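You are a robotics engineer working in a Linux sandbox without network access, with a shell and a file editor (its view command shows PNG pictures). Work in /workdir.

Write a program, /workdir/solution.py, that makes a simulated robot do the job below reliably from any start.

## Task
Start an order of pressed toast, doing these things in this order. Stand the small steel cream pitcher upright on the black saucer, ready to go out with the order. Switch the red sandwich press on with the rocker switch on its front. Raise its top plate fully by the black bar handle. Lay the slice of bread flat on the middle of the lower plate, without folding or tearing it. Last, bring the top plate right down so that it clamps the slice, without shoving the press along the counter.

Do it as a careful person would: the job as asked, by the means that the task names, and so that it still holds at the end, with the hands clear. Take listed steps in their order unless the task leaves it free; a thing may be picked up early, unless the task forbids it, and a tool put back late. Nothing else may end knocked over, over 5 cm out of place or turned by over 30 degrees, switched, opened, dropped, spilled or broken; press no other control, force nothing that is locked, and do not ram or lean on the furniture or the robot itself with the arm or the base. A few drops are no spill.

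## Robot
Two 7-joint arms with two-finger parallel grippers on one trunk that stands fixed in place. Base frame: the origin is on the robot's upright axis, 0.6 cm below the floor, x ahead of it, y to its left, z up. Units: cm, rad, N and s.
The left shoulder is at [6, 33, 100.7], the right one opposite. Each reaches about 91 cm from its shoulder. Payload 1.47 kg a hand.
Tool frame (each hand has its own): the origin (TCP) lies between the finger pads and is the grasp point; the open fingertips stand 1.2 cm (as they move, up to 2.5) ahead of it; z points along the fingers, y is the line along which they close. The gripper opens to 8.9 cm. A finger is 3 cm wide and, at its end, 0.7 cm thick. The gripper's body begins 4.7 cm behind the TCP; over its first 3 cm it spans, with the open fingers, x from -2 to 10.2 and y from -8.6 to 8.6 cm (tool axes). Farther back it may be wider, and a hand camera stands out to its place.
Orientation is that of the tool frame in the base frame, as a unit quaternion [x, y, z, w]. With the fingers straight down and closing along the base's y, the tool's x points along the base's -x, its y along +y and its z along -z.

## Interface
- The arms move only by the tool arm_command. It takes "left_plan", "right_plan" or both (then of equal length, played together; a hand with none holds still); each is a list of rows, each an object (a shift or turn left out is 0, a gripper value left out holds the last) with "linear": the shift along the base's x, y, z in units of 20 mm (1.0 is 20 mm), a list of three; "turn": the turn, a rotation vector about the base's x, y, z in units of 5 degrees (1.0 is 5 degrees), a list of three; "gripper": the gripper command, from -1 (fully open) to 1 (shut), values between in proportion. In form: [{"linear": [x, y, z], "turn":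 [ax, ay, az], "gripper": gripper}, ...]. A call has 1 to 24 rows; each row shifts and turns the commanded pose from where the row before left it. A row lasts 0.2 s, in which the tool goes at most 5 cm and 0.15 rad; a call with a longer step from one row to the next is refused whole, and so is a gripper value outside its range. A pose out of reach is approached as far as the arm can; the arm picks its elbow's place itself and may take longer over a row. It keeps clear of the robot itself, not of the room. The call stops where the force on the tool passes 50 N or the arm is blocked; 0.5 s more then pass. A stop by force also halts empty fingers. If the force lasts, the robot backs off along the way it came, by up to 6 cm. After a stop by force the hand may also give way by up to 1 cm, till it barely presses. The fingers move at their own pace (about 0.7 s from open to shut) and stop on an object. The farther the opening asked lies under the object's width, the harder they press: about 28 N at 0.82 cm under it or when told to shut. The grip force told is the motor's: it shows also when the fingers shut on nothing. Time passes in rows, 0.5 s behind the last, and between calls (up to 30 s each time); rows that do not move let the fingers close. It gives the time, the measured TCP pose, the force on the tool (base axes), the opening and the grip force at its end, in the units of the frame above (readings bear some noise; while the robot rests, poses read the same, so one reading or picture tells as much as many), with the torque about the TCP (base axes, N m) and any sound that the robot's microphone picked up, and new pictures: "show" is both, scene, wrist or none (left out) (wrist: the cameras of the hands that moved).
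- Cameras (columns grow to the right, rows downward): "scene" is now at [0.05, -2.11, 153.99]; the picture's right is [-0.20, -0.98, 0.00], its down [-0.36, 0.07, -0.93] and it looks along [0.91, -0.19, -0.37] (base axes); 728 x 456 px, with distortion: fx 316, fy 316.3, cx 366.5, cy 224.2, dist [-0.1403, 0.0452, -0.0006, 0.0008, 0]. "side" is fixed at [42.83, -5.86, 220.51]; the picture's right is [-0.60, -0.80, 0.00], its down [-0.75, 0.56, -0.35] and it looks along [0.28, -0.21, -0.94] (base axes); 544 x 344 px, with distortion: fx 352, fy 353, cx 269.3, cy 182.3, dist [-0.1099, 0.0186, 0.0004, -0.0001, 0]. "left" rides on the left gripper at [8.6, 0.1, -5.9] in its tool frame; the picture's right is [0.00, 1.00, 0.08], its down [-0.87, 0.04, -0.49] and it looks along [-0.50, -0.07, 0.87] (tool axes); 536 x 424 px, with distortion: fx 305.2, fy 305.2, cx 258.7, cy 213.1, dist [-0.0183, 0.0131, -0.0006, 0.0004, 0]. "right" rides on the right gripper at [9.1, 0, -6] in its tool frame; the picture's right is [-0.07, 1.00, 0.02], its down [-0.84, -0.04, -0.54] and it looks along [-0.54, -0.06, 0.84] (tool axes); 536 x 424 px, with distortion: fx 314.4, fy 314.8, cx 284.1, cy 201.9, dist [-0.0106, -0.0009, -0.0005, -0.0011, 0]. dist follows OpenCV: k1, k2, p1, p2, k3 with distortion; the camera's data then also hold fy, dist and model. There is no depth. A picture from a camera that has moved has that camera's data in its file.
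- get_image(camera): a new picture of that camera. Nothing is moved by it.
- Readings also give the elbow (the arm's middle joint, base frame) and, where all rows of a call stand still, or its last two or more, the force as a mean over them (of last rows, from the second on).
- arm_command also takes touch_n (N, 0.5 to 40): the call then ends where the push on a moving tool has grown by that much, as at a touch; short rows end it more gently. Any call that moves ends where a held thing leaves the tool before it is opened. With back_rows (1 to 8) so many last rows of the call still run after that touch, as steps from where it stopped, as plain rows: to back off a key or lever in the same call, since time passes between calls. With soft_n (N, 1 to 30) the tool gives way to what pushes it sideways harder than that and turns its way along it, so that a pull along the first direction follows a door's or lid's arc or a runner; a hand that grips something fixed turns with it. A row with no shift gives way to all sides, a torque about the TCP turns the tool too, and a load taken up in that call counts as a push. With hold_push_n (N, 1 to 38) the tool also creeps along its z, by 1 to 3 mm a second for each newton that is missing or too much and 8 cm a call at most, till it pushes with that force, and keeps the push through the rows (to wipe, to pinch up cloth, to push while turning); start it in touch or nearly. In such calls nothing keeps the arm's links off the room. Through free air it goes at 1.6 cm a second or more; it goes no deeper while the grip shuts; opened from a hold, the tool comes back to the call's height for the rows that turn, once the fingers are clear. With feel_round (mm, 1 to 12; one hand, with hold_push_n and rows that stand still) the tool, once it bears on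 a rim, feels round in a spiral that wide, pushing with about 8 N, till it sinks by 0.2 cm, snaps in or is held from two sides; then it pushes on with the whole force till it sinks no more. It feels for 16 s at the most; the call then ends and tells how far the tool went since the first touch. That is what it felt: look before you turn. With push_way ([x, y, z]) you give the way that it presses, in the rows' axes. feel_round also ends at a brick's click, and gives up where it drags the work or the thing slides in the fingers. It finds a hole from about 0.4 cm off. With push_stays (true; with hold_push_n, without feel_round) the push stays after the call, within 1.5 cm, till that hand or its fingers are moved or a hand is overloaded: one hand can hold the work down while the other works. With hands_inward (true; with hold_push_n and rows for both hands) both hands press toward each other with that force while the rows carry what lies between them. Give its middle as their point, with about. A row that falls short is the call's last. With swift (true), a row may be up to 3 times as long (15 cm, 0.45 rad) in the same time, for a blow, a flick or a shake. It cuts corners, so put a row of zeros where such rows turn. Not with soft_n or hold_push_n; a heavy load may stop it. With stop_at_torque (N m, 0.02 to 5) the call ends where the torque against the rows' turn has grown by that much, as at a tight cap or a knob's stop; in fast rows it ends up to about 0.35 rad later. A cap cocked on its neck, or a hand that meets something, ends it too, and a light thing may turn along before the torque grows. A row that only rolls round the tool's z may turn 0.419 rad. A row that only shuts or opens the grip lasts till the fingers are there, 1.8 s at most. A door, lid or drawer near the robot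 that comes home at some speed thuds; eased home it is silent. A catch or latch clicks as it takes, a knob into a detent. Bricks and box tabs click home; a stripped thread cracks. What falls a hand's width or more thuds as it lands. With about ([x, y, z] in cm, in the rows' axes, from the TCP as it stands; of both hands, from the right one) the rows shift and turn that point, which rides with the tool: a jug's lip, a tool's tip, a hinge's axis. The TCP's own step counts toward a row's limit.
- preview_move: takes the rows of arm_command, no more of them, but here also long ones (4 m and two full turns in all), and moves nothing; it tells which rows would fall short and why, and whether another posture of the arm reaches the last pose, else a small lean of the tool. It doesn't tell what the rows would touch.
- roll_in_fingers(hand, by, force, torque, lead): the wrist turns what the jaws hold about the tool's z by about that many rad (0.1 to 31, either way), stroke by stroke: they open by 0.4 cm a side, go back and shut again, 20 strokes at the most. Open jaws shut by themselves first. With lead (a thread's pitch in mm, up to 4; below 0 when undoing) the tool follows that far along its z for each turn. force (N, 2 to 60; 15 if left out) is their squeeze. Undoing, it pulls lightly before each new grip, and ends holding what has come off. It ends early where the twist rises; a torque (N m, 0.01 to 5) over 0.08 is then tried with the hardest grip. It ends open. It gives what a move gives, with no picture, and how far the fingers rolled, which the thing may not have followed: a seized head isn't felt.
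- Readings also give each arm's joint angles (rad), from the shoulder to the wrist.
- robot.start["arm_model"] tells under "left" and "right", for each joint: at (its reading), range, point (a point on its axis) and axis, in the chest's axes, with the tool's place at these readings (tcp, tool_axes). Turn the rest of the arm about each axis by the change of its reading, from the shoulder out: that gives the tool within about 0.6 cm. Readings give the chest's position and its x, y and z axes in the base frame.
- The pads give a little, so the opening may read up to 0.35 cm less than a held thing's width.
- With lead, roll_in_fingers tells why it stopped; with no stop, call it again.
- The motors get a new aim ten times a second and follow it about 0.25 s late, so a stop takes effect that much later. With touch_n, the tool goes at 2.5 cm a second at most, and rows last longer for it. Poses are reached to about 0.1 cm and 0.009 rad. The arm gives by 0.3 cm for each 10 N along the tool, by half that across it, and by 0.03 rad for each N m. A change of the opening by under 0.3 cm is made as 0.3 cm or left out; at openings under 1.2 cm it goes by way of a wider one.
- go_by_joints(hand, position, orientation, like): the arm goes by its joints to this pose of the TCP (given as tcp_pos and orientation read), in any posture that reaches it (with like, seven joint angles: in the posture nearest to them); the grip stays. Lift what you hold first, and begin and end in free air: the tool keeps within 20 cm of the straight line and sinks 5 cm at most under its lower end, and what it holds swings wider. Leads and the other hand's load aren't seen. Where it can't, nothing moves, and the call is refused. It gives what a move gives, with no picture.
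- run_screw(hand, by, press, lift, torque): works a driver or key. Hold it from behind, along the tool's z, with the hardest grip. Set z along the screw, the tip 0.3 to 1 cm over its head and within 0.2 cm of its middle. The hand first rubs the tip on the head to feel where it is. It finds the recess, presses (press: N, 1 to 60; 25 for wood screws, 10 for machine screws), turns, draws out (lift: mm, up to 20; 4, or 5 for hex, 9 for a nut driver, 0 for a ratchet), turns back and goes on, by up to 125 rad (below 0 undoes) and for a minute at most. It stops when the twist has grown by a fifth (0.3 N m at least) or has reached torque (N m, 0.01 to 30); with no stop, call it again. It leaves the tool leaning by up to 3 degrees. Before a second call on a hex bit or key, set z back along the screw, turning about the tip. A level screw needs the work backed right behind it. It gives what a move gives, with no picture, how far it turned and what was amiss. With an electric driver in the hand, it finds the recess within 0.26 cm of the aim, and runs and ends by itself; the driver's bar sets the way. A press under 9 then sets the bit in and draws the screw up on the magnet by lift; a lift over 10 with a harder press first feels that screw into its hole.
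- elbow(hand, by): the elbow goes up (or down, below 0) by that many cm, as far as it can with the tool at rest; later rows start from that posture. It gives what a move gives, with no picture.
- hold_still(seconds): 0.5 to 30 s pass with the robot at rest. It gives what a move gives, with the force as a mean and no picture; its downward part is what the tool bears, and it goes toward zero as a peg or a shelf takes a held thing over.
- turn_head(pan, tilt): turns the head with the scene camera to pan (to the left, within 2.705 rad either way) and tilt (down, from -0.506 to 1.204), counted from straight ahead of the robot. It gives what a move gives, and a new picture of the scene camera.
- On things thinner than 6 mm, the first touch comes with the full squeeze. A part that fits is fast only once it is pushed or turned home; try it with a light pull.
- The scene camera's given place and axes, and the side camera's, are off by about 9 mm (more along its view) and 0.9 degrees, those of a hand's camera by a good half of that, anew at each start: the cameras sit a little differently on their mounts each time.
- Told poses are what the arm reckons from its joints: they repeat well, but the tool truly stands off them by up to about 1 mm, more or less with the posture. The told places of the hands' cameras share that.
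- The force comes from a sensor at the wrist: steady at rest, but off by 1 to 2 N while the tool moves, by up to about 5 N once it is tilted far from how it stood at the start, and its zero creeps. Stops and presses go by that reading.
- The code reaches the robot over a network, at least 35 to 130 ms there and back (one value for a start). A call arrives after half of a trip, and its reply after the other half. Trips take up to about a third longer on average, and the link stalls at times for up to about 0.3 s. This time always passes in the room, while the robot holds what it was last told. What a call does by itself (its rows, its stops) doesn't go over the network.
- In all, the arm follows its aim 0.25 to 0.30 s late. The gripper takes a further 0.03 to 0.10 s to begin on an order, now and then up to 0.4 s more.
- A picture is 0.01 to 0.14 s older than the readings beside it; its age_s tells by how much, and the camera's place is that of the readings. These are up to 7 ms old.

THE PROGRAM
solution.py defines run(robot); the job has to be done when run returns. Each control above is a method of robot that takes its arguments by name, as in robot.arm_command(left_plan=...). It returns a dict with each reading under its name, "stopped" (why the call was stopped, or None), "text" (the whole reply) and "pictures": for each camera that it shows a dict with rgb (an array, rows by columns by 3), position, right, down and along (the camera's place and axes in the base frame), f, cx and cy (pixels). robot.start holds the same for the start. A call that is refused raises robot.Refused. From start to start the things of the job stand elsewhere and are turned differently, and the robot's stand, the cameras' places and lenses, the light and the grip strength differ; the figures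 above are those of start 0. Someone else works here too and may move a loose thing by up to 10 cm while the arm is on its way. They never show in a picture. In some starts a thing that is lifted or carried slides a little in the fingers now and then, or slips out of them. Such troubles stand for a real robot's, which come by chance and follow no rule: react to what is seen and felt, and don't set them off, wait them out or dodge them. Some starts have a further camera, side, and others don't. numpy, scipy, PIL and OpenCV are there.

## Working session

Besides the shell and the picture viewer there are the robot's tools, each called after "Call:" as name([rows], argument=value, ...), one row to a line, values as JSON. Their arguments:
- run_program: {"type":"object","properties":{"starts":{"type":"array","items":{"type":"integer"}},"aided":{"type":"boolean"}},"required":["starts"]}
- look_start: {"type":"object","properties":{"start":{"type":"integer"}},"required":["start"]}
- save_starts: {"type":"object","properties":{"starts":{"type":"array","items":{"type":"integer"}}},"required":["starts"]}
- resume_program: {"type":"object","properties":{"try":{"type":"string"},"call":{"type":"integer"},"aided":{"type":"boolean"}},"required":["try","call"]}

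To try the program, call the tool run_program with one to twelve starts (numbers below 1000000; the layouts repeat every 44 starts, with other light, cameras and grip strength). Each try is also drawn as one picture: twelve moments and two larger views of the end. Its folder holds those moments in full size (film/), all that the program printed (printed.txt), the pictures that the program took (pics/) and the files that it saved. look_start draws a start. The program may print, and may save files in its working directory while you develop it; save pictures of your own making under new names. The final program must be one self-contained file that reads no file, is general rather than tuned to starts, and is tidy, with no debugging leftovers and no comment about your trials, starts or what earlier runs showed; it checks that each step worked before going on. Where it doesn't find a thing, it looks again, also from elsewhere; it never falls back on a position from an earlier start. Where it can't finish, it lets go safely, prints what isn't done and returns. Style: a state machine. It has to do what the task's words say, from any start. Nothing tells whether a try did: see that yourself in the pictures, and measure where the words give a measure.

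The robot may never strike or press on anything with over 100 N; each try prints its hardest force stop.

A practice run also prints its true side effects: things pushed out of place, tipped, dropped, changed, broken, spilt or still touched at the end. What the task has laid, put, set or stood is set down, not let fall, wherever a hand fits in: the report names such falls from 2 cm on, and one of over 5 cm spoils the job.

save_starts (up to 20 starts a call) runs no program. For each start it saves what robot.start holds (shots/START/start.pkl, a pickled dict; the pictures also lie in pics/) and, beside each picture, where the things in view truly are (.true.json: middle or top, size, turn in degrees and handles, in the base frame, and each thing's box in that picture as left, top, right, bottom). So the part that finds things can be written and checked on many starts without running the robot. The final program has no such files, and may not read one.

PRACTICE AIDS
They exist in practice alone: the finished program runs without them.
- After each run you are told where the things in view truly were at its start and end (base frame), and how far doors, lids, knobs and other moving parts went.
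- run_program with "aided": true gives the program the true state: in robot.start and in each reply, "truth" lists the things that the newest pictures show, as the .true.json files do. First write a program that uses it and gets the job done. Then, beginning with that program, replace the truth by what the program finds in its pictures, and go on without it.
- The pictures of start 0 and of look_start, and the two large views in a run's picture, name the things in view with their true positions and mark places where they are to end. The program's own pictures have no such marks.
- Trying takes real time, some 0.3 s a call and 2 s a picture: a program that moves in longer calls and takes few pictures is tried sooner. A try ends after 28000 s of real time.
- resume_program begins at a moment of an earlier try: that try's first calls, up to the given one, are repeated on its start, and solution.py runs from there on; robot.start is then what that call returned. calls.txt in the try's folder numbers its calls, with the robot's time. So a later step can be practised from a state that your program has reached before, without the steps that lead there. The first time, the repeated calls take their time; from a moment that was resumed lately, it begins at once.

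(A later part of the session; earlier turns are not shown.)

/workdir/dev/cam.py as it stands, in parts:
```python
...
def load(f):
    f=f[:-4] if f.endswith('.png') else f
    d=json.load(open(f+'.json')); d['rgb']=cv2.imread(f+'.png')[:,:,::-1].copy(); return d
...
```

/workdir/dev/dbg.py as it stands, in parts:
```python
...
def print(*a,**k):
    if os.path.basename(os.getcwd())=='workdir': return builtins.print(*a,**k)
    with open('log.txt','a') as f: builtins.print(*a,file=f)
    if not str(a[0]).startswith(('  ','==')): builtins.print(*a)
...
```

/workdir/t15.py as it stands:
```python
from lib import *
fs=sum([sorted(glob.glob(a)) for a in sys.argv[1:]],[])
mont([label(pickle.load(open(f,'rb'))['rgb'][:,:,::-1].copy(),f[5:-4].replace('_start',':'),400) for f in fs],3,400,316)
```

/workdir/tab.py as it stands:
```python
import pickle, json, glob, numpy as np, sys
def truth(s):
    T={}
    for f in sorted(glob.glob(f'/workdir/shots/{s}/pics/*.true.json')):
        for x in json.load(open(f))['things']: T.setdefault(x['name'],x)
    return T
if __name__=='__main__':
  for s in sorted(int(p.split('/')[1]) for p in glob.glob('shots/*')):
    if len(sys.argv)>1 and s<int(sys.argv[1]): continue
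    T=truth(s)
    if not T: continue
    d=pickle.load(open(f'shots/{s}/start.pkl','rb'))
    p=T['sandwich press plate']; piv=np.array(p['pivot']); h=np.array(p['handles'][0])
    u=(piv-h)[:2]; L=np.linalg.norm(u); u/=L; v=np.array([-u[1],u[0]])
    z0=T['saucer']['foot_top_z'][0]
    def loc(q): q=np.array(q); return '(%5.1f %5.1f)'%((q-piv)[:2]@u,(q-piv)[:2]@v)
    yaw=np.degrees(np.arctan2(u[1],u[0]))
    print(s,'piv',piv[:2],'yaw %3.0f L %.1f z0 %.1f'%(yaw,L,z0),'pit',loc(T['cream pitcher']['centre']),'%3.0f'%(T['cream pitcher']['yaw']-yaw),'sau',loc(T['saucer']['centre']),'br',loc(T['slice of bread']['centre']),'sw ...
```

```bash
cd /workdir && export OMP_NUM_THREADS=1 OPENBLAS_NUM_THREADS=1; python3 t15.py 'runs/042_start112/v0[89]*' 'runs/042_start112/v1[0-3]*'; cat src/c_world.py; grep -h -A8 "== switch_on" runs/04[2]*/log.txt runs/03[89]*/log.txt | grep "chose.*(.*,.*,.*)\|pushed 0.3" | cut -c1-80 | paste - - | head -40
```

```text
# ---------------------------------------------------------------- the things and the room

PITCHER_RIM, PITCHER_BELLY, PITCHER_HEIGHT = 3.2, 3.8, 9.0
SAUCER_RADIUS, SAUCER_HEIGHT, SAUCER_FLOOR = 7.2, 2.1, 0.9
BOWL_RADIUS, BOWL_HEIGHT = 7.5, 4.7
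BREAD_THICKNESS = 1.25
KETTLE_RADIUS, DIAL_HEIGHT = 16.6, 5.2
TRAY_INSET = 0.3
USUAL_COUNTER_HEIGHT, COUNTER_THICKNESS = 91.3, 3.8
# The press in its own frame: from the counter under the hinge, x to its back, y to its left.
HINGE = np.array([0.0, 0.0, 7.15])
BAR = np.array([-30.1, 0.0, 8.55])
BAR_RADIUS = 1.1
RIGHT_FLANK = xyz([-5.5, -8.0, -10.5], -15.0, 9.7)
ROCKER = np.array([-25.67, -11.0, 2.1])
LAMP = np.array([-24.9, -8.6, 2.8])
PLATE = np.array([-14.2, 0.0, 5.9])
FULLY_RAISED, BALANCED, RESTING = 100.0, 81.0, 1.3


def box(origin, axes, low, high, rounding=0.0):
    """The distance function of a box."""
    middle, half = np.add(low, high) / 2, np.subtract(high, low) / 2 - rounding

    def distance(points):
        out = np.abs((points - origin) @ axes - middle) - half
        return np.linalg.norm(np.maximum(out, 0), axis=-1) + np.minimum(out.max(-1), 0) - rounding
    return distance


def drum(foot, radius, low, high):
    """The distance function of an upright cylinder."""
    def distance(points):
        aside = np.linalg.norm(points[..., :2] - foot[:2], axis=-1) - radius
        above = np.abs(points[..., 2] - foot[2] - (low + high) / 2) - (high - low) / 2
        return np.hypot(np.maximum(aside, 0), np.maximum(above, 0)) + np.minimum(np.maximum(aside, above), 0)
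    return distance


def rod(a, b, radius):
    """The distance function of a rod with round ends."""
    a, along = np.asarray(a, float), np.subtract(b, a)

    def distance(points):
        part = np.clip((points - a) @ along / (along @ along), 0, 1)
        return np.linalg.norm(points - a - part[..., None] * along, axis=-1) - radius
    return distance


class Place:
    """Where a thing stands and how it is turned."""

    def __init__(self, at, yaw=0.0):
        self.at, self.yaw = np.array(at, float), float(yaw)
        self.axes = turn(UP, yaw)
        self.score, self.clarity, self.half = 0.0, 0.0, None

    def world(self, points):
        return self.at + np.asarray(points, float) @ self.axes.T

    def local(self, points):
        return (np.asarray(points, float) - self.at) @ self.axes


def swung(points, angle):
    """Points of the shut top plate when it is raised by that angle (in the press's frame)."""
    return HINGE + (np.asarray(points, float) - HINGE) @ turn((0, 1, 0), angle).T


class Kitchen:
    """What is known of the room. The counter's place is on its front edge, level with the
    cereal dispenser's left side, with x toward the wall."""

    def __init__(self):
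        self.counter = self.press = self.kettle = self.bowl = None
        self.pitcher = self.saucer = self.bread = None
        self.raised = 0.0

    @property
    def height(self):
        return self.counter.at[2]

    def headroom(self):
        """By how much the top plate's right edge misses the dispenser's head on its way up."""
        head = box(self.counter.at, self.counter.axes, (32.2, -60, 0), (70, 0, 60))
        edge = self.press.world(xyz(np.arange(-19, 7.6, 0.5), -15, 26))
        shifts = np.arange(-9, 9, 0.05)
        return shifts[head(edge - shifts[:, None, None] * self.press.axes[:, 1]).min(1) > 0].max(initial=-9)

    def solids(self, raised=None, without=()):
        """Distance functions of all that the arms keep clear of, by name."""
        raised = self.raised if raised is None else raised
        room, press = (self.counter.at, self.counter.axes), self.press
        top_axes = press.axes @ turn((0, 1, 0), raised)
        handle = press.world(swung([(-25, 10.5, 9.3), BAR + (0, 10, 0), BAR - (0, 10, 0), (-25, -10.5, 9.3)], raised))
        solids = {
            "counter": box(*room, (0, -60, -95), (70, 250, 0)),
            "drawers": box(*room, (-17, -60, -95), (5, 250, -4.8)),
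            "back wall": box(*room, (60, -60, 0), (99, 250, 150)),
            "shelf": box(*room, (36, 0, 51), (70, 250, 85)),
            "dispenser": box(*room, (27, -60, 18), (70, 2, 150)),
            "side wall": box(*room, (-150, -99, -95), (70, -46, 150)),
            "jam bins": box(*room, (-150, -60, 15), (-4, -33, 33)),
            "side shelf": box(*room, (-150, -60, 40), (1, -23.5, 150)),
            "wall cupboards": box(*room, (-150, -60, 69), (70, -3, 150)),
            "back table": box(*room, (-150, -60, -95), (-62, 250, 0)),
            "press": box(press.at, press.axes, (-25.4, -15, -3), (1.5, 15, PLATE[2]), 1.0),
            "top plate": box(press.world(HINGE), top_axes, (-25.1, -15, -1.0), (0.5, 15, 5.0), 1.0),
            "left stay": rod(*handle[:2], BAR_RADIUS), "bar": rod(*handle[1:3], BAR_RADIUS),
            "right stay": rod(*handle[2:], BAR_RADIUS)}
        if self.kettle:
            solids["kettle"] = drum(self.kettle.at, KETTLE_RADIUS, 0, 36)
            solids["dial"] = rod(*self.kettle.world(xyz((0, KETTLE_RADIUS + 0.6), 0, DIAL_HEIGHT)), 2.0)
            solids["handles"] = box(self.kettle.at, self.kettle.axes, (-6, -19.5, 25), (6, 19.5, 28.5), 1.0)
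        if self.bowl:
            solids["bowl"] = drum(self.bowl.at, BOWL_RADIUS, 0, BOWL_HEIGHT)
        if self.pitcher:
            solids["pitcher"] = drum(self.pitcher.at, PITCHER_RIM + 0.2, 0, PITCHER_HEIGHT)
            solids["ear"] = box(self.pitcher.at, self.pitcher.axes, (3, -0.4, 2), (6.9, 0.4, 8.3), 0.4)
        if self.saucer:
            beside = self.counter.local(self.saucer.at)[1]
            solids["saucer"] = drum(self.saucer.at, SAUCER_RADIUS, 0, SAUCER_HEIGHT)
            solids["batter cup"] = box(*room, (4, beside + 10, 0), (70, 250, 12))
            solids["waffle iron"] = box(*room, (10, beside + 22, 0), (70, 250, 24))
        return {name: solid for name, solid in solids.items() if name not in without}


   chose right 3.51 [(30, 20, -45)] [-0.76 -1.37 -1.38  2.76 -0.1   0.87 -2.21]	   chose right 9.25 [(30, 55, -45)] [-1.61 -0.22  0.17  2.31 -2.41 -1.11  0.54]
   pushed 0.3 [-7.13  0.24  0.7 ] [ 1.05 -0.    0.01]	   chose right 9.33 [(30, 55, -45)] [-1.61 -0.21  0.17  2.29 -2.41 -1.11  0.54]
   pushed 0.3 [-7.3  0.2  0.2] [1.   0.08 0.04]	   chose right 9.41 [(30, 55, -45)] [-1.61 -0.2   0.17  2.28 -2.41 -1.11  0.54]
   pushed 0.3 [-8.3   0.63  0.  ] [ 1.   -0.03  0.04]	   chose right 9.55 [(30, 55, -45)] [-1.61 -0.18  0.18  2.27 -2.41 -1.11  0.53]
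   pushed 0.3 [-8.46  0.38  0.2 ] [1.05 0.03 0.02]	   chose right 3.56 [(30, 20, -45)] [-0.78 -1.38 -1.37  2.78 -0.12  0.86 -2.19]
   chose right 9.23 [(30, 55, -45)] [-1.61 -0.22  0.16  2.31 -2.41 -1.11  0.54]	   pushed 0.3 [-5.56  0.1  -0.6 ] [1.17 0.   0.03]
   chose right 3.44 [(30, 20, -45)] [-0.76 -1.36 -1.38  2.76 -0.1   0.87 -2.22]	   pushed 0.3 [-5.73 -0.25 -3.2 ] [ 0.87 -0.04 -0.03]
   chose right 3.53 [(30, 20, -45)] [-0.78 -1.38 -1.37  2.78 -0.12  0.86 -2.19]	   pushed 0.3 [-7.89 -1.43  1.2 ] [ 0.96 -0.03  0.04]
   chose right 3.52 [(30, 20, -45)] [-0.8  -1.4  -1.38  2.79 -0.14  0.87 -2.18]	   chose right 3.08 [(30, 20, -45)] [-0.95  0.43  0.48  2.21 -1.67 -0.99 -0.19]
   pushed 0.3 [-3.32 -0.51 -0.1 ] [ 1.33  0.05 -0.05]	   chose left 2.4 [(30, 15, -45)] [ 1.7   1.07 -0.9   1.23 -0.66  0.98  2.62]
   pushed 0.3 [-2.32  0.48 -0.5 ] [1.19 0.03 0.01]	   chose right 3.14 [(40, 20, -45)] [-0.83  0.24  0.48  2.58 -1.28 -0.99 -0.47]
   pushed 0.3 [-4.02 -1.85 -1.1 ] [ 1.04 -0.06 -0.07]	   chose left 3.02 [(30, 20, -45)] [ 1.16  1.45 -1.46  0.69  0.2   1.89  2.45]
   pushed 0.3 [-3.28 -0.02 -0.7 ] [ 0.81 -0.06 -0.01]	   chose right 9.52 [(30, 55, -45)] [-1.61 -0.22  0.17  2.3  -2.41 -1.11  0.54]
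   pushed 0.3 [-5.82 -0.05 -0.2 ] [ 0.97 -0.03  0.01]	   chose right 3.02 [(40, 20, -45)] [-0.08  0.13 -0.43  2.65 -1.28 -1.14 -0.39]
   pushed 0.3 [-4.01  2.83 -0.6 ] [0.94 0.03 0.  ]	   chose right 3.09 [(30, 20, -45)] [ 1.48 -0.75 -2.02  2.3  -2.01 -0.62 -0.12]
   pushed 0.3 [-3.68 -1.33 -2.  ] [ 1.07 -0.01 -0.05]	   chose left 2.5 [(30, 20, -45)] [-1.39 -1.44  1.71  0.91  0.17  1.21  2.25]
   pushed 0.3 [-1.47 -0.28  0.2 ] [ 1.11 -0.15  0.01]	   chose right 4.76 [(60, 30, -75)] [-0.74 -0.63  0.21  2.82  1.16  1.45  2.75]
   pushed 0.3 [-5.21  0.15  1.6 ] [0.81 0.01 0.02]	   chose right 4.29 [(40, 15, -60)] [-0.29 -0.45  0.11  2.93  1.74  1.17  2.78]
   pushed 0.3 [-5.59 -0.18  1.3 ] [ 0.97 -0.05  0.01]	   chose right 3.02 [(40, 20, -45)] [-1.04  0.19  0.47  2.64 -1.48 -1.08 -0.44]
   pushed 0.3 [-5.62 -0.21  0.2 ] [ 1.18  0.09 -0.04]	   chose left 2.55 [(30, 20, -45)] [ 1.76  1.01 -0.89  1.24 -0.55  1.16  2.58]
   pushed 0.3 [-4.71 -0.25 -0.9 ] [ 0.94 -0.04 -0.09]	   chose left 7.66 [(0, 35, 120)] [ 1.27  0.56  0.03  1.5  -1.09  1.16 -0.2 ]
   pushed 0.3 [-4.49  0.27  0.  ] [ 1.01 -0.04 -0.04]	   chose right 6.28 [(30, 30, -60)] [-0.97  0.37  0.41  2.09 -1.94 -0.98 -0.19]
   chose left 1.94 [(30, 15, -45)] [-1.36 -1.37  1.84  1.11 -0.07  1.23  2.42]	   pushed 0.3 [-2.3  -0.17 -2.1 ] [ 1.14 -0.03 -0.05]
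   chose right 3.01 [(50, 20, -30)] [-0.22  0.94  0.89  1.37  0.66  0.95 -2.34]	
```

View /workdir/pics/m.png

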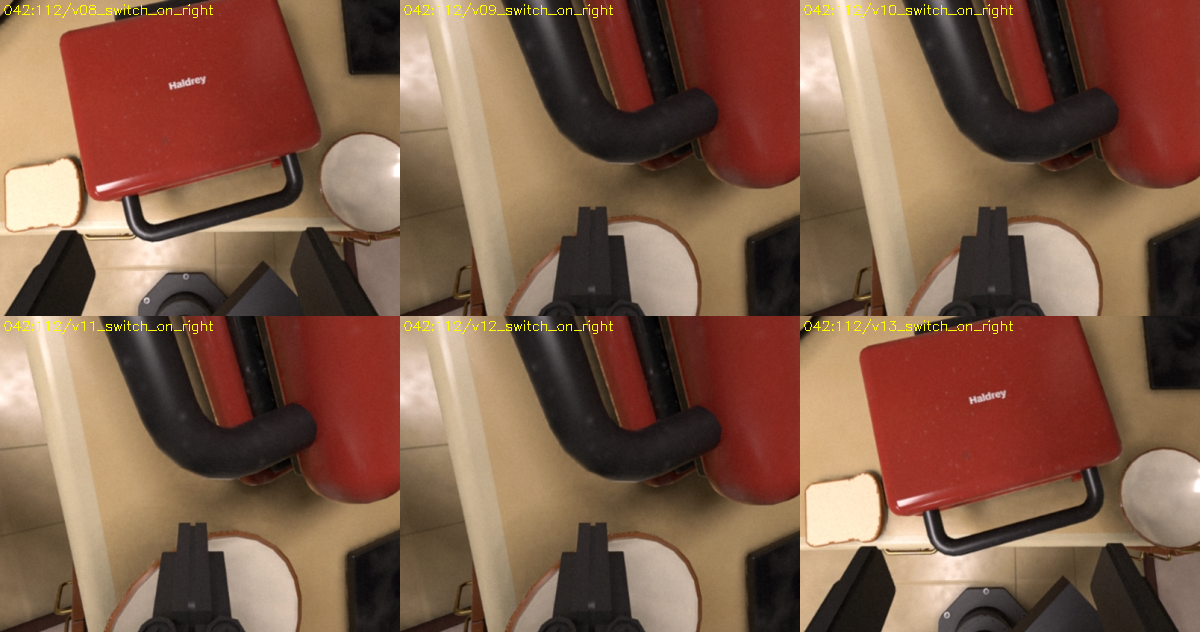

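View /workdir/runs/042_start112/film.png

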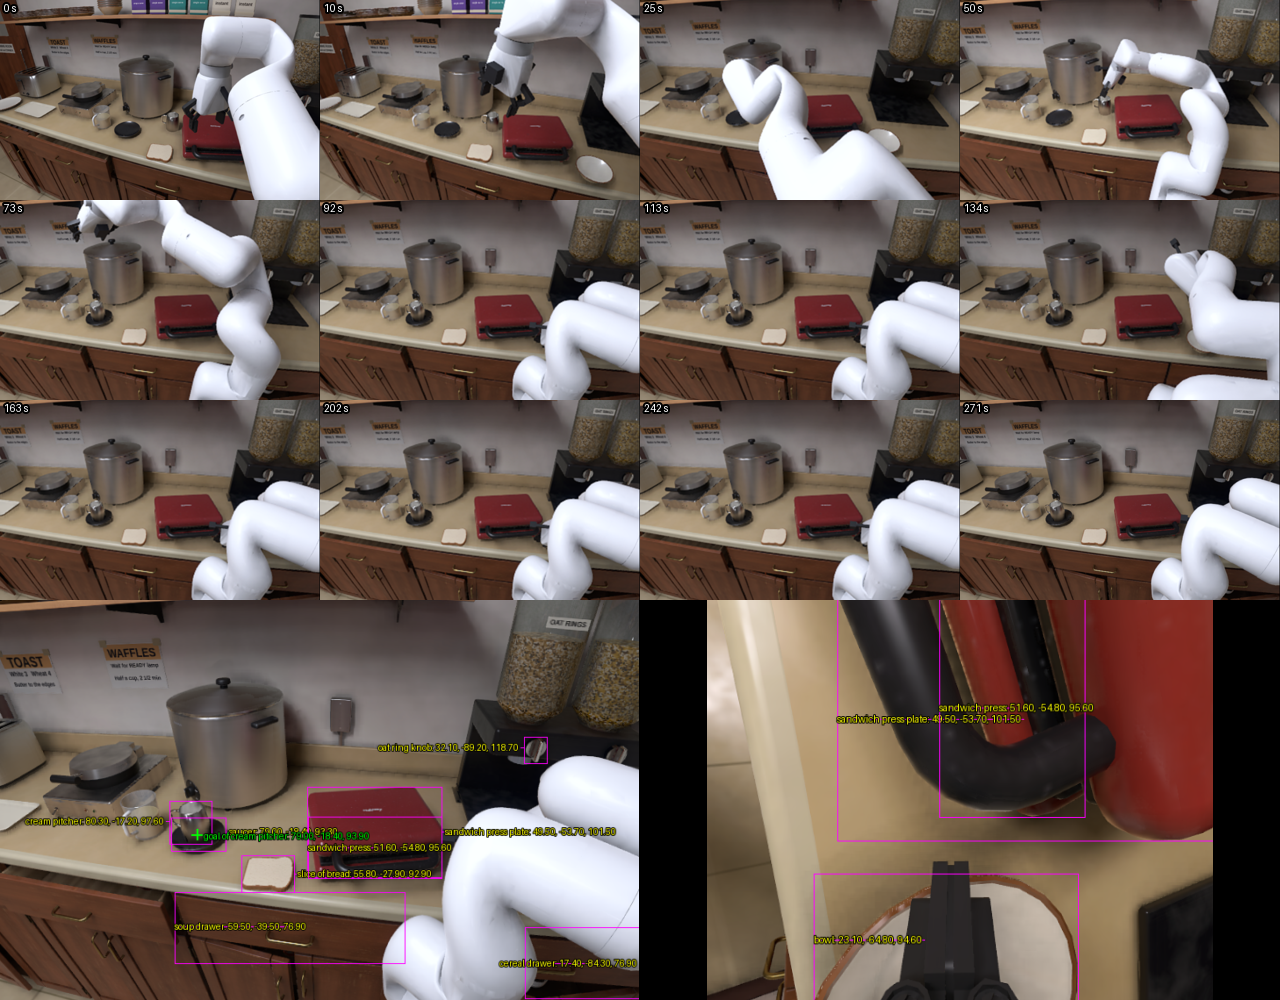

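```bash
cd /workdir && export OMP_NUM_THREADS=1 OPENBLAS_NUM_THREADS=1; cat dev/dbg.py; cat lib.py; python3 - <<'E'
import pickle,glob,json
for f in glob.glob('shots/0/**/*scene*.true.json',recursive=True)[:1]:
    t=json.load(open(f))
    for x in (t if isinstance(t,list) else t.get('things',t)):
        if 'press' in str(x)[:80]: print(x)
E
sed -n 185,215p src/f_find.py
```

```text
import time, pickle, os
np.set_printoptions(precision=2,suppress=True,linewidth=170)
D=dict(T={},n=0,state='',t0=time.time(),calls=0)
Place.__repr__=lambda p:'<%s %.1f>'%(p.at.round(2),p.yaw)
_call=Body.call
import builtins
def print(*a,**k):
    if os.path.basename(os.getcwd())=='workdir': return builtins.print(*a,**k)
    with open('log.txt','a') as f: builtins.print(*a,file=f)
    if not str(a[0]).startswith(('  ','==')): builtins.print(*a)
def _c(s,control,**k):
    r=_call(s,control,**k); D['calls']+=1
    for x in r.get('truth') or []: D['T'][x['name']]=x
    if r.get('stopped'): print('   stopped:',r['stopped'].replace('the force on the tool changed by as much as was asked; the commanded pose now lies on','TOUCH#').split('#')[0][:160],[s.force(h) for h in HANDS if h+'_plan' in k])
    if 'left the tool' in (r.get('stopped') or ''): peek(D['job'],[h for h in HANDS if h+'_plan' in k][0],'lost')
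    for l in r['text'].split('\n'):
        if 'sound' in l.lower() or 'hear' in l.lower(): print('   ',l[:100],D['calls'])
    return r
Body.call=_c
def keep(view,cam,body):
    D['n']+=1
    pickle.dump(dict(position=view.at,right=view.axes[0],down=view.axes[1],along=view.axes[2],f=view.focal[0],fy=view.focal[1],cx=view.centre[0],cy=view.centre[1],dist=view.distortion,rgb=view.rgb.astype(np.uint8),shown=view.shown>0,truth=dict(D['T']),
        pose=body.pose(cam) if cam in HANDS else None,opening=body.opening(cam) if cam in HANDS else None,K=plain(D['job'].kitchen)),open('v%02d_%s_%s.pkl'%(D['n'],D['state'],cam),'wb'))
def plain(o): return {k:(('P',v.at,v.yaw,v.score,v.half) if isinstance(v,Place) else v) for k,v in vars(o).items() if k not in('body','robot','arms','now','eyes','kitchen','visits','aim')}
def unplain(o,d):
    for k,v in d.items():
        if isinstance(v,tuple) and isinstance(v[0],str) and v[0]=='P': p=Place(v[1],v[2]); p.score,p.half=v[3:]; v=p
        setattr(o,k,v)
def true_place(name):
    T=D['T']; t=T.get({'press':'sandwich press plate','pitcher':'cream pitcher','slice':'slice of bread'}.get(name,name))
    if not t: return None
    if name=='press': return Place(np.array(t['pivot'])-HINGE,bearing(t['axis'])-90 if t['now']>30 else bearing(np.subtract(t['pivot'],t['handles'][0])))
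    if name=='slice': k=np.array(t['corners']); return Place(np.array(t['centre'])-.62*UP,bearing(k[1]-k[0]+k[2]-k[3]))
    return Place(np.r_[t['centre'][:2],t['foot_top_z'][0]]-1.55*level(t['yaw'])*(name=='pitcher'),t['yaw'])
def found(name,p):
    t=true_place(name); print('   found',name,p,'%.2f'%p.score,p.half if p.half is not None else '','err %s %.1f'%(p.at-t.at,wrap(p.yaw-t.yaw,90 if name=='slice' else 360)*(name in('slice','press','pitcher'))) if t else '')
_found=found
def found(name,p):
    _found(name,p); t=true_place(name)
    if FIX and t and name in('pitcher','saucer') and D['state'] in('check_pitcher','move_pitcher') and (apart(t,p)>.9 or p.score<.36 or name=='pitcher' and abs(wrap(p.yaw-t.yaw))>15): p.__init__(t.at,t.yaw); p.score=.9; print('   FIXED')
FIX=os.path.exists('/workdir/FIX')
def troubled(): D['tr']=D.get('tr',0)+1; return D['tr']>=4
def entered(job,state):
    D['state']=state.__name__; D['job']=job
    print('==',state.__name__,'call',D['calls'],'t',job.body.now['t'],'real',round(time.time()-D['t0']),flush=True)
    pickle.dump(dict(state=state.__name__,calls=D['calls'],T=D['T'],parts=[plain(o) for o in(job,job.body,job.eyes,job.kitchen)],start={k:job.body.now[k] for k in job.body.now if k not in('pictures','truth')}),open('s%03d.pkl'%D['calls'],'wb'))
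def peek(job,hand,tag):
    if tag in('under','over','arc'): return
    s=D['state']; D['state']=tag; job.eyes.hand(hand,False); D['state']=s; b=job.body; t=D['T'].get('slice of bread'); p,R=b.pose(hand)
    if tag!='arc': print('   ',tag,'w',b.opening(hand),'g',b.now[hand+'_grip_force'],'F',b.force(hand),((np.array(t['centre'])-p)@R,job.kitchen.counter.local(t['centre'])) if t else '')
def extra(job,hand,poses): pass
def resumed(job):
    if 'R' not in D: return None
    R=D['R']; D['calls']=R['calls']; D['T']=R['T']
    for o,d in zip((job,job.body,job.eyes,job.kitchen),R['parts']): unplain(o,d)
    return getattr(job,R['state'])
_run=run
def run(robot):
    for x in robot.start.get('truth') or []: D['T'][x['name']]=x
    if robot.start['t']>1:
        D['R']=pickle.load(open('/workdir/resume.pkl','rb')); robot.start={**D['R']['start'],**robot.start}
    _run(robot)
import glob
for _f in sorted(glob.glob('/workdir/src/*.py')): exec(compile(open(_f).read(),_f,'exec'))
import pickle, json, sys, time
from mont import mont
from tab import truth
from dev.cam import load
def start(s): return pickle.load(open(f'/workdir/shots/{s}/start.pkl','rb'))
np.set_printoptions(precision=2,suppress=True,linewidth=170)
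CAL11={'left':np.array([.38,-.36,-.1]),'right':np.array([-.4,.37,-.42])}
def v11(f):
    f=glob.glob('/workdir/runs/'+f[:3]+'_start11/v'+f[3:]+'*')[0]; p=pickle.load(open(f,'rb')); v=View(p); v.p=p
    if 'pose' in p:
        v.at=v.at-p['pose'][1]@CAL11['left' if 'left' in f else 'right']; b=hand_balls(p['opening']); v.hide(p['pose'][0]+b[:,:3]@p['pose'][1].T,b[:,3]+.5)
    return v
def draw(v,things,k=2,crop=None):
    im=cv2.resize((255*(v.rgb[:,:,::-1]/255.)**.8*(.6+.4*v.shown[...,None])).astype(np.uint8),None,fx=k,fy=k,interpolation=cv2.INTER_CUBIC)
    allp=[]
    for P in things:
        for p in (v.pixels(P)+.5)*k:
            if np.abs(p).max()<1e4: cv2.circle(im,tuple(p.astype(int)),1 if k>1.5 else 0,(0,255,0),-1); allp.append(p)
    if crop and allp:
        a=np.clip(np.min(allp,0)-crop,0,np.array(im.shape[1::-1])-10).astype(int); b=np.maximum(np.max(allp,0)+crop,10).astype(int); im=im[a[1]:b[1],a[0]:b[0]]
    return im
def head(s):
    d=start(s); v=View(d['pictures']['scene'])
    for h in HANDS:
        c,r=Arm(d['arm_model'][h],np.array(d['chest position'])).balls(np.array([d[h+'_joint angles']]),OPEN); v.hide(c[0],r+1.2)
    return v
def tplaces(T):
    z0=T['saucer']['foot_top_z'][0]; p=T['sandwich press plate']; o={}
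    o['press']=Place(p['pivot'][:2]+[z0],bearing(np.subtract(p['pivot'],p['handles'][0])))
    c=T['cream pitcher']; o['pitcher']=Place(np.r_[c['centre'][:2],z0]-1.55*level(c['yaw']),c['yaw'])
    for n,m in(('saucer','saucer'),('bowl','bowl'),('bread','slice of bread')):
        if m in T: o[n]=Place(T[m]['centre'][:2]+[z0])
    k=np.array(T['slice of bread']['corners']); o['bread'].yaw=bearing(k[1]-k[0]+k[2]-k[3])
    return o
def vload(f):
    p=pickle.load(open(f,'rb')); v=View(p); v.shown=p['shown'].astype(np.float32); v.p=p; v.K=Kitchen(); v.tag=f.split('runs/')[-1].replace('_start',':').replace('.pkl','')
    for k,x in p['K'].items():
        if isinstance(x,tuple): q=Place(x[1],x[2]); q.score,q.half=x[3:]; x=q
        setattr(v.K,k,x)
    return v
def tplace(T,name):
    t=T.get({'press':'sandwich press plate','pitcher':'cream pitcher','slice':'slice of bread'}.get(name,name))
    if not t: return None
    if name=='press': return Place(np.array(t['pivot'])-HINGE,bearing(t['axis'])-90 if t['now']>30 else bearing(np.subtract(t['pivot'],t['handles'][0])))
    if name=='slice': k=np.array(t['corners']); return Place(np.array(t['centre'])-.62*UP,bearing(k[1]-k[0]+k[2]-k[3]))
    return Place(np.r_[t['centre'][:2],t['foot_top_z'][0]]-1.55*level(t['yaw'])*(name=='pitcher'),t['yaw'])
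def label(im,t,w=400):
    im=cv2.resize(im,None,fx=w/im.shape[1],fy=w/im.shape[1],interpolation=cv2.INTER_AREA); cv2.putText(im,t,(3,14),0,.45,(0,255,255),1); return im
{'name': 'sandwich press switch', 'centre': [62.8, -49.0, 94.8], 'handles': [[62.6, -49.0, 94.1]], 'moves': 'turns', 'axis': [-0.01, -1.0, 0.0], 'pivot': [63.0, -49.0, 94.8], 'now': -7.0, 'shut_open': [-7.0, 7.0]}
{'name': 'sandwich press plate', 'centre': [74.3, -38.0, 101.3], 'handles': [[58.2, -37.9, 100.6]], 'moves': 'turns', 'axis': [0.01, 1.0, 0.0], 'pivot': [88.3, -38.1, 99.2], 'now': -0.0, 'shut_open': [0.0, 100.0], 'box': [380, 254, 497, 327]}
    axes = turn(UP, yaws[k])
    low, high = (crust @ axes).min(0), (crust @ axes).max(0)
    bread = Place(place.at + axes @ (low + high) / 2, yaws[k])
    inside = np.nan_to_num(view.read(view.pale, bread.world(grid((-3.5, 3.6), (-3, 3.1), 0.5) + BREAD_THICKNESS * UP)))
    rim = np.nan_to_num(view.read(view.pale, place.at + crust + BREAD_THICKNESS * UP))
    bread.half = (high - low)[:2] / 2
    bread.score = seen.mean() * np.mean(inside > max(np.percentile(inside, 85) - 0.45, np.median(rim) + 0.2))
    return bread


def lamp_is_lit(view, press):
    """The lamp beside the rocker shows as a small spot that is far brighter than all round it."""
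    spots = LAMP + grid((-0.9, 1), (-0.9, 1), 0.1)[:, [2, 0, 1]]
    halo = view.read(view.rgb[..., 1], press.world(spots[:, None] + ring(0.65, 0, 12)[:, [2, 0, 1]]))
    glow = view.read(view.rgb[..., 1], press.world(spots)) - np.nan_to_num(halo).max(1)
    print('   lamp',np.nan_to_num(glow).max(),np.isnan(glow).mean()) #DBG
    return np.nan_to_num(glow).max() > 70
```

```bash
cd /workdir && for d in runs/0[2-4]*; do [ -f $d/log.txt ] && awk -v d=$(basename $d) '/^== switch_on/{on=1} /^== check_raised/{on=0} on&&/chose.*\(.*,.*,.*\)/{split($0,a,"["); s=a[2]} on&&/pushed/{n++; last=$0} END{if(n>1) print d,n,s,last}' $d/log.txt; done; grep -l "pushed" runs/0[2-4]*/log.txt | wc -l; cat src/b_arm.py
```

```text
022_start0 2 (30, 20, -45)]     pushed 0.5 [-5.6  0.4  0.2] [ 1.05 -0.02 -0.05]
022_start16 2 (30, 20, -45)]     pushed 0.5 [-5.53 -0.13  0.6 ] [ 1.   -0.09  0.01]
022_start5 2 (40, 20, -45)]     pushed 0.5 [-7.33 -0.84 -2.7 ] [ 1.08  0.13 -0.04]
022_start57 2 (40, 20, -45)]     pushed 0.5 [-4.21 -1.32 -0.8 ] [ 1.27  0.08 -0.11]
022_start6 2 (40, 30, -60)]     pushed 0.5 [-4.88 -2.39 -1.9 ] [ 1.15 -0.08 -0.03]
022_start7 2 (50, 35, -75)]     pushed 0.5 [-4.92 -0.18 -0.9 ] [ 1.37 -0.08 -0.11]
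029_start0 2 (30, 20, -45)]     pushed 0.5 [-7.3  1.   0.5] [ 1.13 -0.14 -0.02]
029_start16 2 (30, 20, -45)]     pushed 0.5 [-5.38 -0.29  0.6 ] [ 1.06 -0.   -0.03]
029_start3 2 (30, 20, -45)]     pushed 0.5 [-5.88  0.69 -1.7 ] [ 1.3   0.   -0.03]
029_start4 2 (30, 20, -45)]     pushed 0.5 [-3.89 -0.33  0.4 ] [ 1.08  0.   -0.03]
029_start57 2 (40, 20, -45)]     pushed 0.5 [-3.64 -0.25 -1.2 ] [ 1.23  0.02 -0.01]
029_start6 2 (40, 30, -60)]     pushed 0.5 [-2.96 -0.39 -0.9 ] [ 1.14 -0.05 -0.02]
029_start7 2 (50, 35, -75)]     pushed 0.5 [-5.78 -0.42 -0.9 ] [ 1.36 -0.05 -0.08]
032_start14 2 (30, 20, -45)]     pushed 0.5 [-4.92  0.02  0.  ] [ 1.15  0.01 -0.01]
032_start16 2 (30, 20, -45)]     pushed 0.5 [-5.47  0.37 -1.6 ] [ 1.08  0.01 -0.06]
032_start6 2 (40, 30, -60)]     pushed 0.5 [-5.28 -0.44  0.5 ] [ 1.14 -0.09  0.01]
032_start9 2 (30, 20, -45)]     pushed 0.5 [-6.11  1.92 -2.3 ] [ 1.16  0.01 -0.01]
034_start17 2 (50, 20, -30)]     pushed 0.5 [-10.28  -1.13   2.8 ] [ 1.07 -0.02 -0.05]
034_start44 2 (30, 20, -45)]     pushed 0.5 [-8.59 -0.67 -0.3 ] [ 1.62 -0.04 -0.05]
034_start54 2 (30, 20, -45)]     pushed 0.5 [-5.55  1.17  0.5 ] [ 1.2  -0.07 -0.02]
037_start13 2 (40, 15, -30)]     pushed 0.5 [-7.15  1.25 -0.1 ] [ 1.14  0.07 -0.12]
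037_start48 2 (30, 15, -45)]     pushed 0.5 [-6.82  0.66 -1.9 ] [ 1.1   0.09 -0.02]
037_start60 2 (30, 20, -45)]     pushed 0.5 [-5.12  0.44  0.  ] [ 1.11 -0.03 -0.04]
038_start21 2 (40, 20, -45)]     pushed 0.5 [-5.37 -0.97 -1.4 ] [ 1.24  0.06 -0.03]
038_start24 2 (30, 55, -45)]     pushed 0.5 [-7.49 -0.76 -1.7 ] [ 1.09 -0.04 -0.07]
038_start25 2 (40, 20, -45)]     pushed 0.5 [-5.9   1.19  0.4 ] [ 1.17 -0.02 -0.01]
038_start94 2 (60, 30, -75)]     pushed 0.5 [-4.88 -0.49  0.9 ] [1.13 0.04 0.04]
039_start28 2 (40, 15, -60)]     pushed 0.5 [-5.25 -0.07 -1.  ] [ 1.15 -0.07 -0.12]
039_start29 2 (40, 20, -45)]     pushed 0.5 [-6.15 -0.79  1.3 ] [ 1.4   0.08 -0.03]
039_start31 3 (0, 35, 120)]     pushed 0.8 [-7.65  2.13  0.8 ] [ 1.26 -0.07 -0.03]
042_start112 12 (30, 55, -45)]     pushed 0.8 [-12.99  -1.33   0.7 ] [ 1.32 -0.08  0.14]
042_start330 2 (30, 20, -45)]     pushed 0.5 [-6.93 -0.33 -0.8 ] [1.06 0.04 0.02]
042_start418 2 (30, 20, -45)]     pushed 0.5 [-9.42  0.6   2.1 ] [1.13 0.04 0.01]
66
# ---------------------------------------------------------------- arm model

# Balls that cover the right arm's links (the left arm is its mirror image): the number of
# joints that carry the ball, its place from the shoulder with all joints at zero, its radius.
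LINK_BALLS = np.array([
    (2, 0, 5, 1, 6.2), (2, 0, 5, 10, 5.8), (2, 0, 1, 17, 5.5), (3, 1.5, 1, 23, 5.5),
    (3, 5.2, 2, 29.3, 5.8), (4, 5.2, -6, 29.3, 5.8), (4, 1.5, -6, 35, 5), (4, -2.5, -3, 41, 5),
    (4, -2.5, 0, 47, 4.6), (5, -2.5, -2.5, 52, 4.8), (5, -2.5, -7, 57, 4.2), (5, -2.5, -6, 63.5, 4.6),
    (6, -2.5, 1, 63.5, 4.8), (6, -9.5, 0, 63, 5), (6, -10.1, 0, 68, 4.4), (6, -10.1, 0, 72.5, 4.4)])
FINGER_BALLS, HAND_BALLS = 24, 47
SHOULDER_BALL = HAND_BALLS


def hand_balls(opening):
    """Balls (x, y, z, radius) that cover the gripper in its tool frame, the fingers first."""
    y, tip = opening / 2, lead(opening)
    knuckle = (0, np.interp(opening, (0, 3, OPEN), (4.5, 5.9, 7.9)),
               np.interp(opening, (0, 3, OPEN), (-4.5, -5.0, -7.1)), 1.0)
    pad = [(x, y + 0.35, tip - back, 0.4) for x in (-1.2, 0, 1.2) for back in (0.4, 1.9, 3.5)]
    finger = pad + [(0, y + 0.75, tip - back, 0.7) for back in (1.5, 2.7, 3.9)]
    side = [knuckle, (0, y + 1.1, tip - 4.7, 1.1), (0, y + 2.6, tip - 6.2, 1.1), (0, 3.2, -7.2, 2.5),
            (0.8, 2.3, -10.5, 3.0), (-0.8, 2.3, -10.5, 3.0), (0, 4.5, -17, 1.4), (-4.0, 1.0, -9.2, 1.4),
            (-4.0, 1.0, -11.6, 1.4)]
    middle = [(0, 0, -8, 3.4), (0, 0, -13.5, 4.3), (5.3, 0, -10.8, 1.2), (7.2, 0, -9.5, 1.2), (9.5, 0, -7.6, 2.6)]
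    mirror = np.array([1, -1, 1, 1])
    return np.vstack([finger, finger * mirror, side, side * mirror, middle])


class Arm:
    """Kinematics of one arm; all methods work on batches of joint angles."""

    def __init__(self, model, chest):
        self.limits = np.array(model["range"])
        self.points = np.array(model["point"]) + chest
        self.axes = unit(model["axis"])
        self.tcp = np.array(model["tcp"]) + chest
        self.tool = Rotation.from_matrix(np.array(model["tool_axes"]).T).as_matrix()
        spins, shifts = self.links(-np.array([model["at"]]))
        self.points = np.einsum("kij,kj->ki", spins[0, :7], self.points) + shifts[0, :7]
        self.axes = np.einsum("kij,kj->ki", spins[0, :7], self.axes)
        self.tcp, self.tool = spins[0, 7] @ self.tcp + shifts[0, 7], spins[0, 7] @ self.tool
        self.shoulder = self.points[0]
        self.sense = np.sign(self.axes[0, 2])
        self.cover = LINK_BALLS[:, 1:4] * [1, self.sense, 1] + self.shoulder

    def links(self, q):
        spins = np.tile(np.eye(3), (len(q), 8, 1, 1))
        shifts = np.zeros((len(q), 8, 3))
        for k, (point, axis) in enumerate(zip(self.points, self.axes)):
            K = np.cross(np.eye(3), axis)
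            a = q[:, k, None, None]
            spins[:, k + 1] = spins[:, k] @ (np.eye(3) + np.sin(a) * K + (1 - np.cos(a)) * (K @ K))
            shifts[:, k + 1] = shifts[:, k] + (spins[:, k] - spins[:, k + 1]) @ point
        return spins, shifts

    def pose(self, q):
        spins, shifts = self.links(q)
        return spins[:, 7] @ self.tcp + shifts[:, 7], spins[:, 7] @ self.tool

    def follow(self, q, position, axes, rounds=3):
        """Goes to a pose with the least joint motion; gives the joints and what is left of the way."""
        for k in range(rounds + 1):
            spins, shifts = self.links(q)
            tcp = spins[:, 7] @ self.tcp + shifts[:, 7]
            error = np.hstack([(position - tcp) / 30, rotvec(axes @ (spins[:, 7] @ self.tool).transpose(0, 2, 1))])
            if k == rounds:
                return q, 30 * np.linalg.norm(error, axis=1)
            lines = np.einsum("nkij,kj->nki", spins[:, :7], self.axes)
            points = np.einsum("nkij,kj->nki", spins[:, :7], self.points) + shifts[:, :7]
            J = np.concatenate([np.cross(lines, tcp[:, None] - points) / 30, lines], 2)
            step = (J @ np.linalg.solve(J.transpose(0, 2, 1) @ J + 1e-3 * np.eye(6), error[..., None]))[..., 0]
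            step /= np.maximum(1, np.abs(step).max(1, keepdims=True) / 0.4)
            q = np.clip(q + step, self.limits[:, 0] + 0.03, self.limits[:, 1] - 0.03)

    def postures(self, position, axes):
        """Several postures for each of these poses, with the index of the pose that each reaches."""
        seeds = np.array([(swivel, -0.2, -swivel, 1.7, *wrist, 0) for swivel in (-0.9, 0, 0.9)
                          for wrist in ((0, 1.0), (1.5, 1.0), (-1.5, 1.0), (0, -0.7))])
        index = np.repeat(np.arange(len(position)), len(seeds))
        q, position, axes = np.tile(seeds, (len(position), 1)), position[index], axes[index]
        wrist = position - 25 * axes[:, :, 2] - self.shoulder
        q[:, 0] += self.sense * np.arctan2(wrist[:, 1], np.maximum(wrist[:, 0], 5))
        for _ in range(4):
            twist = self.pose(q)[1].transpose(0, 2, 1) @ axes
            roll = np.arctan2(twist[:, 1, 0] - twist[:, 0, 1], twist[:, 0, 0] + twist[:, 1, 1])
            q[:, 6] = wrap(q[:, 6] + self.sense * roll, 2 * np.pi)
            q, rest = self.follow(q, position, axes, 4)
        return q[rest < 0.05], index[rest < 0.05]

    def slack(self, q):
        """How far the joints are from their stops, and the elbow from straight."""
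        return np.minimum(np.minimum(q - self.limits[:, 0], self.limits[:, 1] - q).min(1), q[:, 3] - 0.42)

    def balls(self, q, opening):
        """Centres and radii of the balls that cover gripper and links, in that order."""
        spins, shifts = self.links(q)
        hand = hand_balls(opening)
        link = LINK_BALLS[:, 0].astype(int)
        on_hand = (self.tcp + hand[:, :3] @ self.tool.T) @ spins[:, 7].transpose(0, 2, 1) + shifts[:, 7, None]
        on_links = np.einsum("nkij,kj->nki", spins[:, link], self.cover) + shifts[:, link]
        return np.concatenate([on_hand, on_links], 1), np.r_[hand[:, 3], LINK_BALLS[:, 4]]
```

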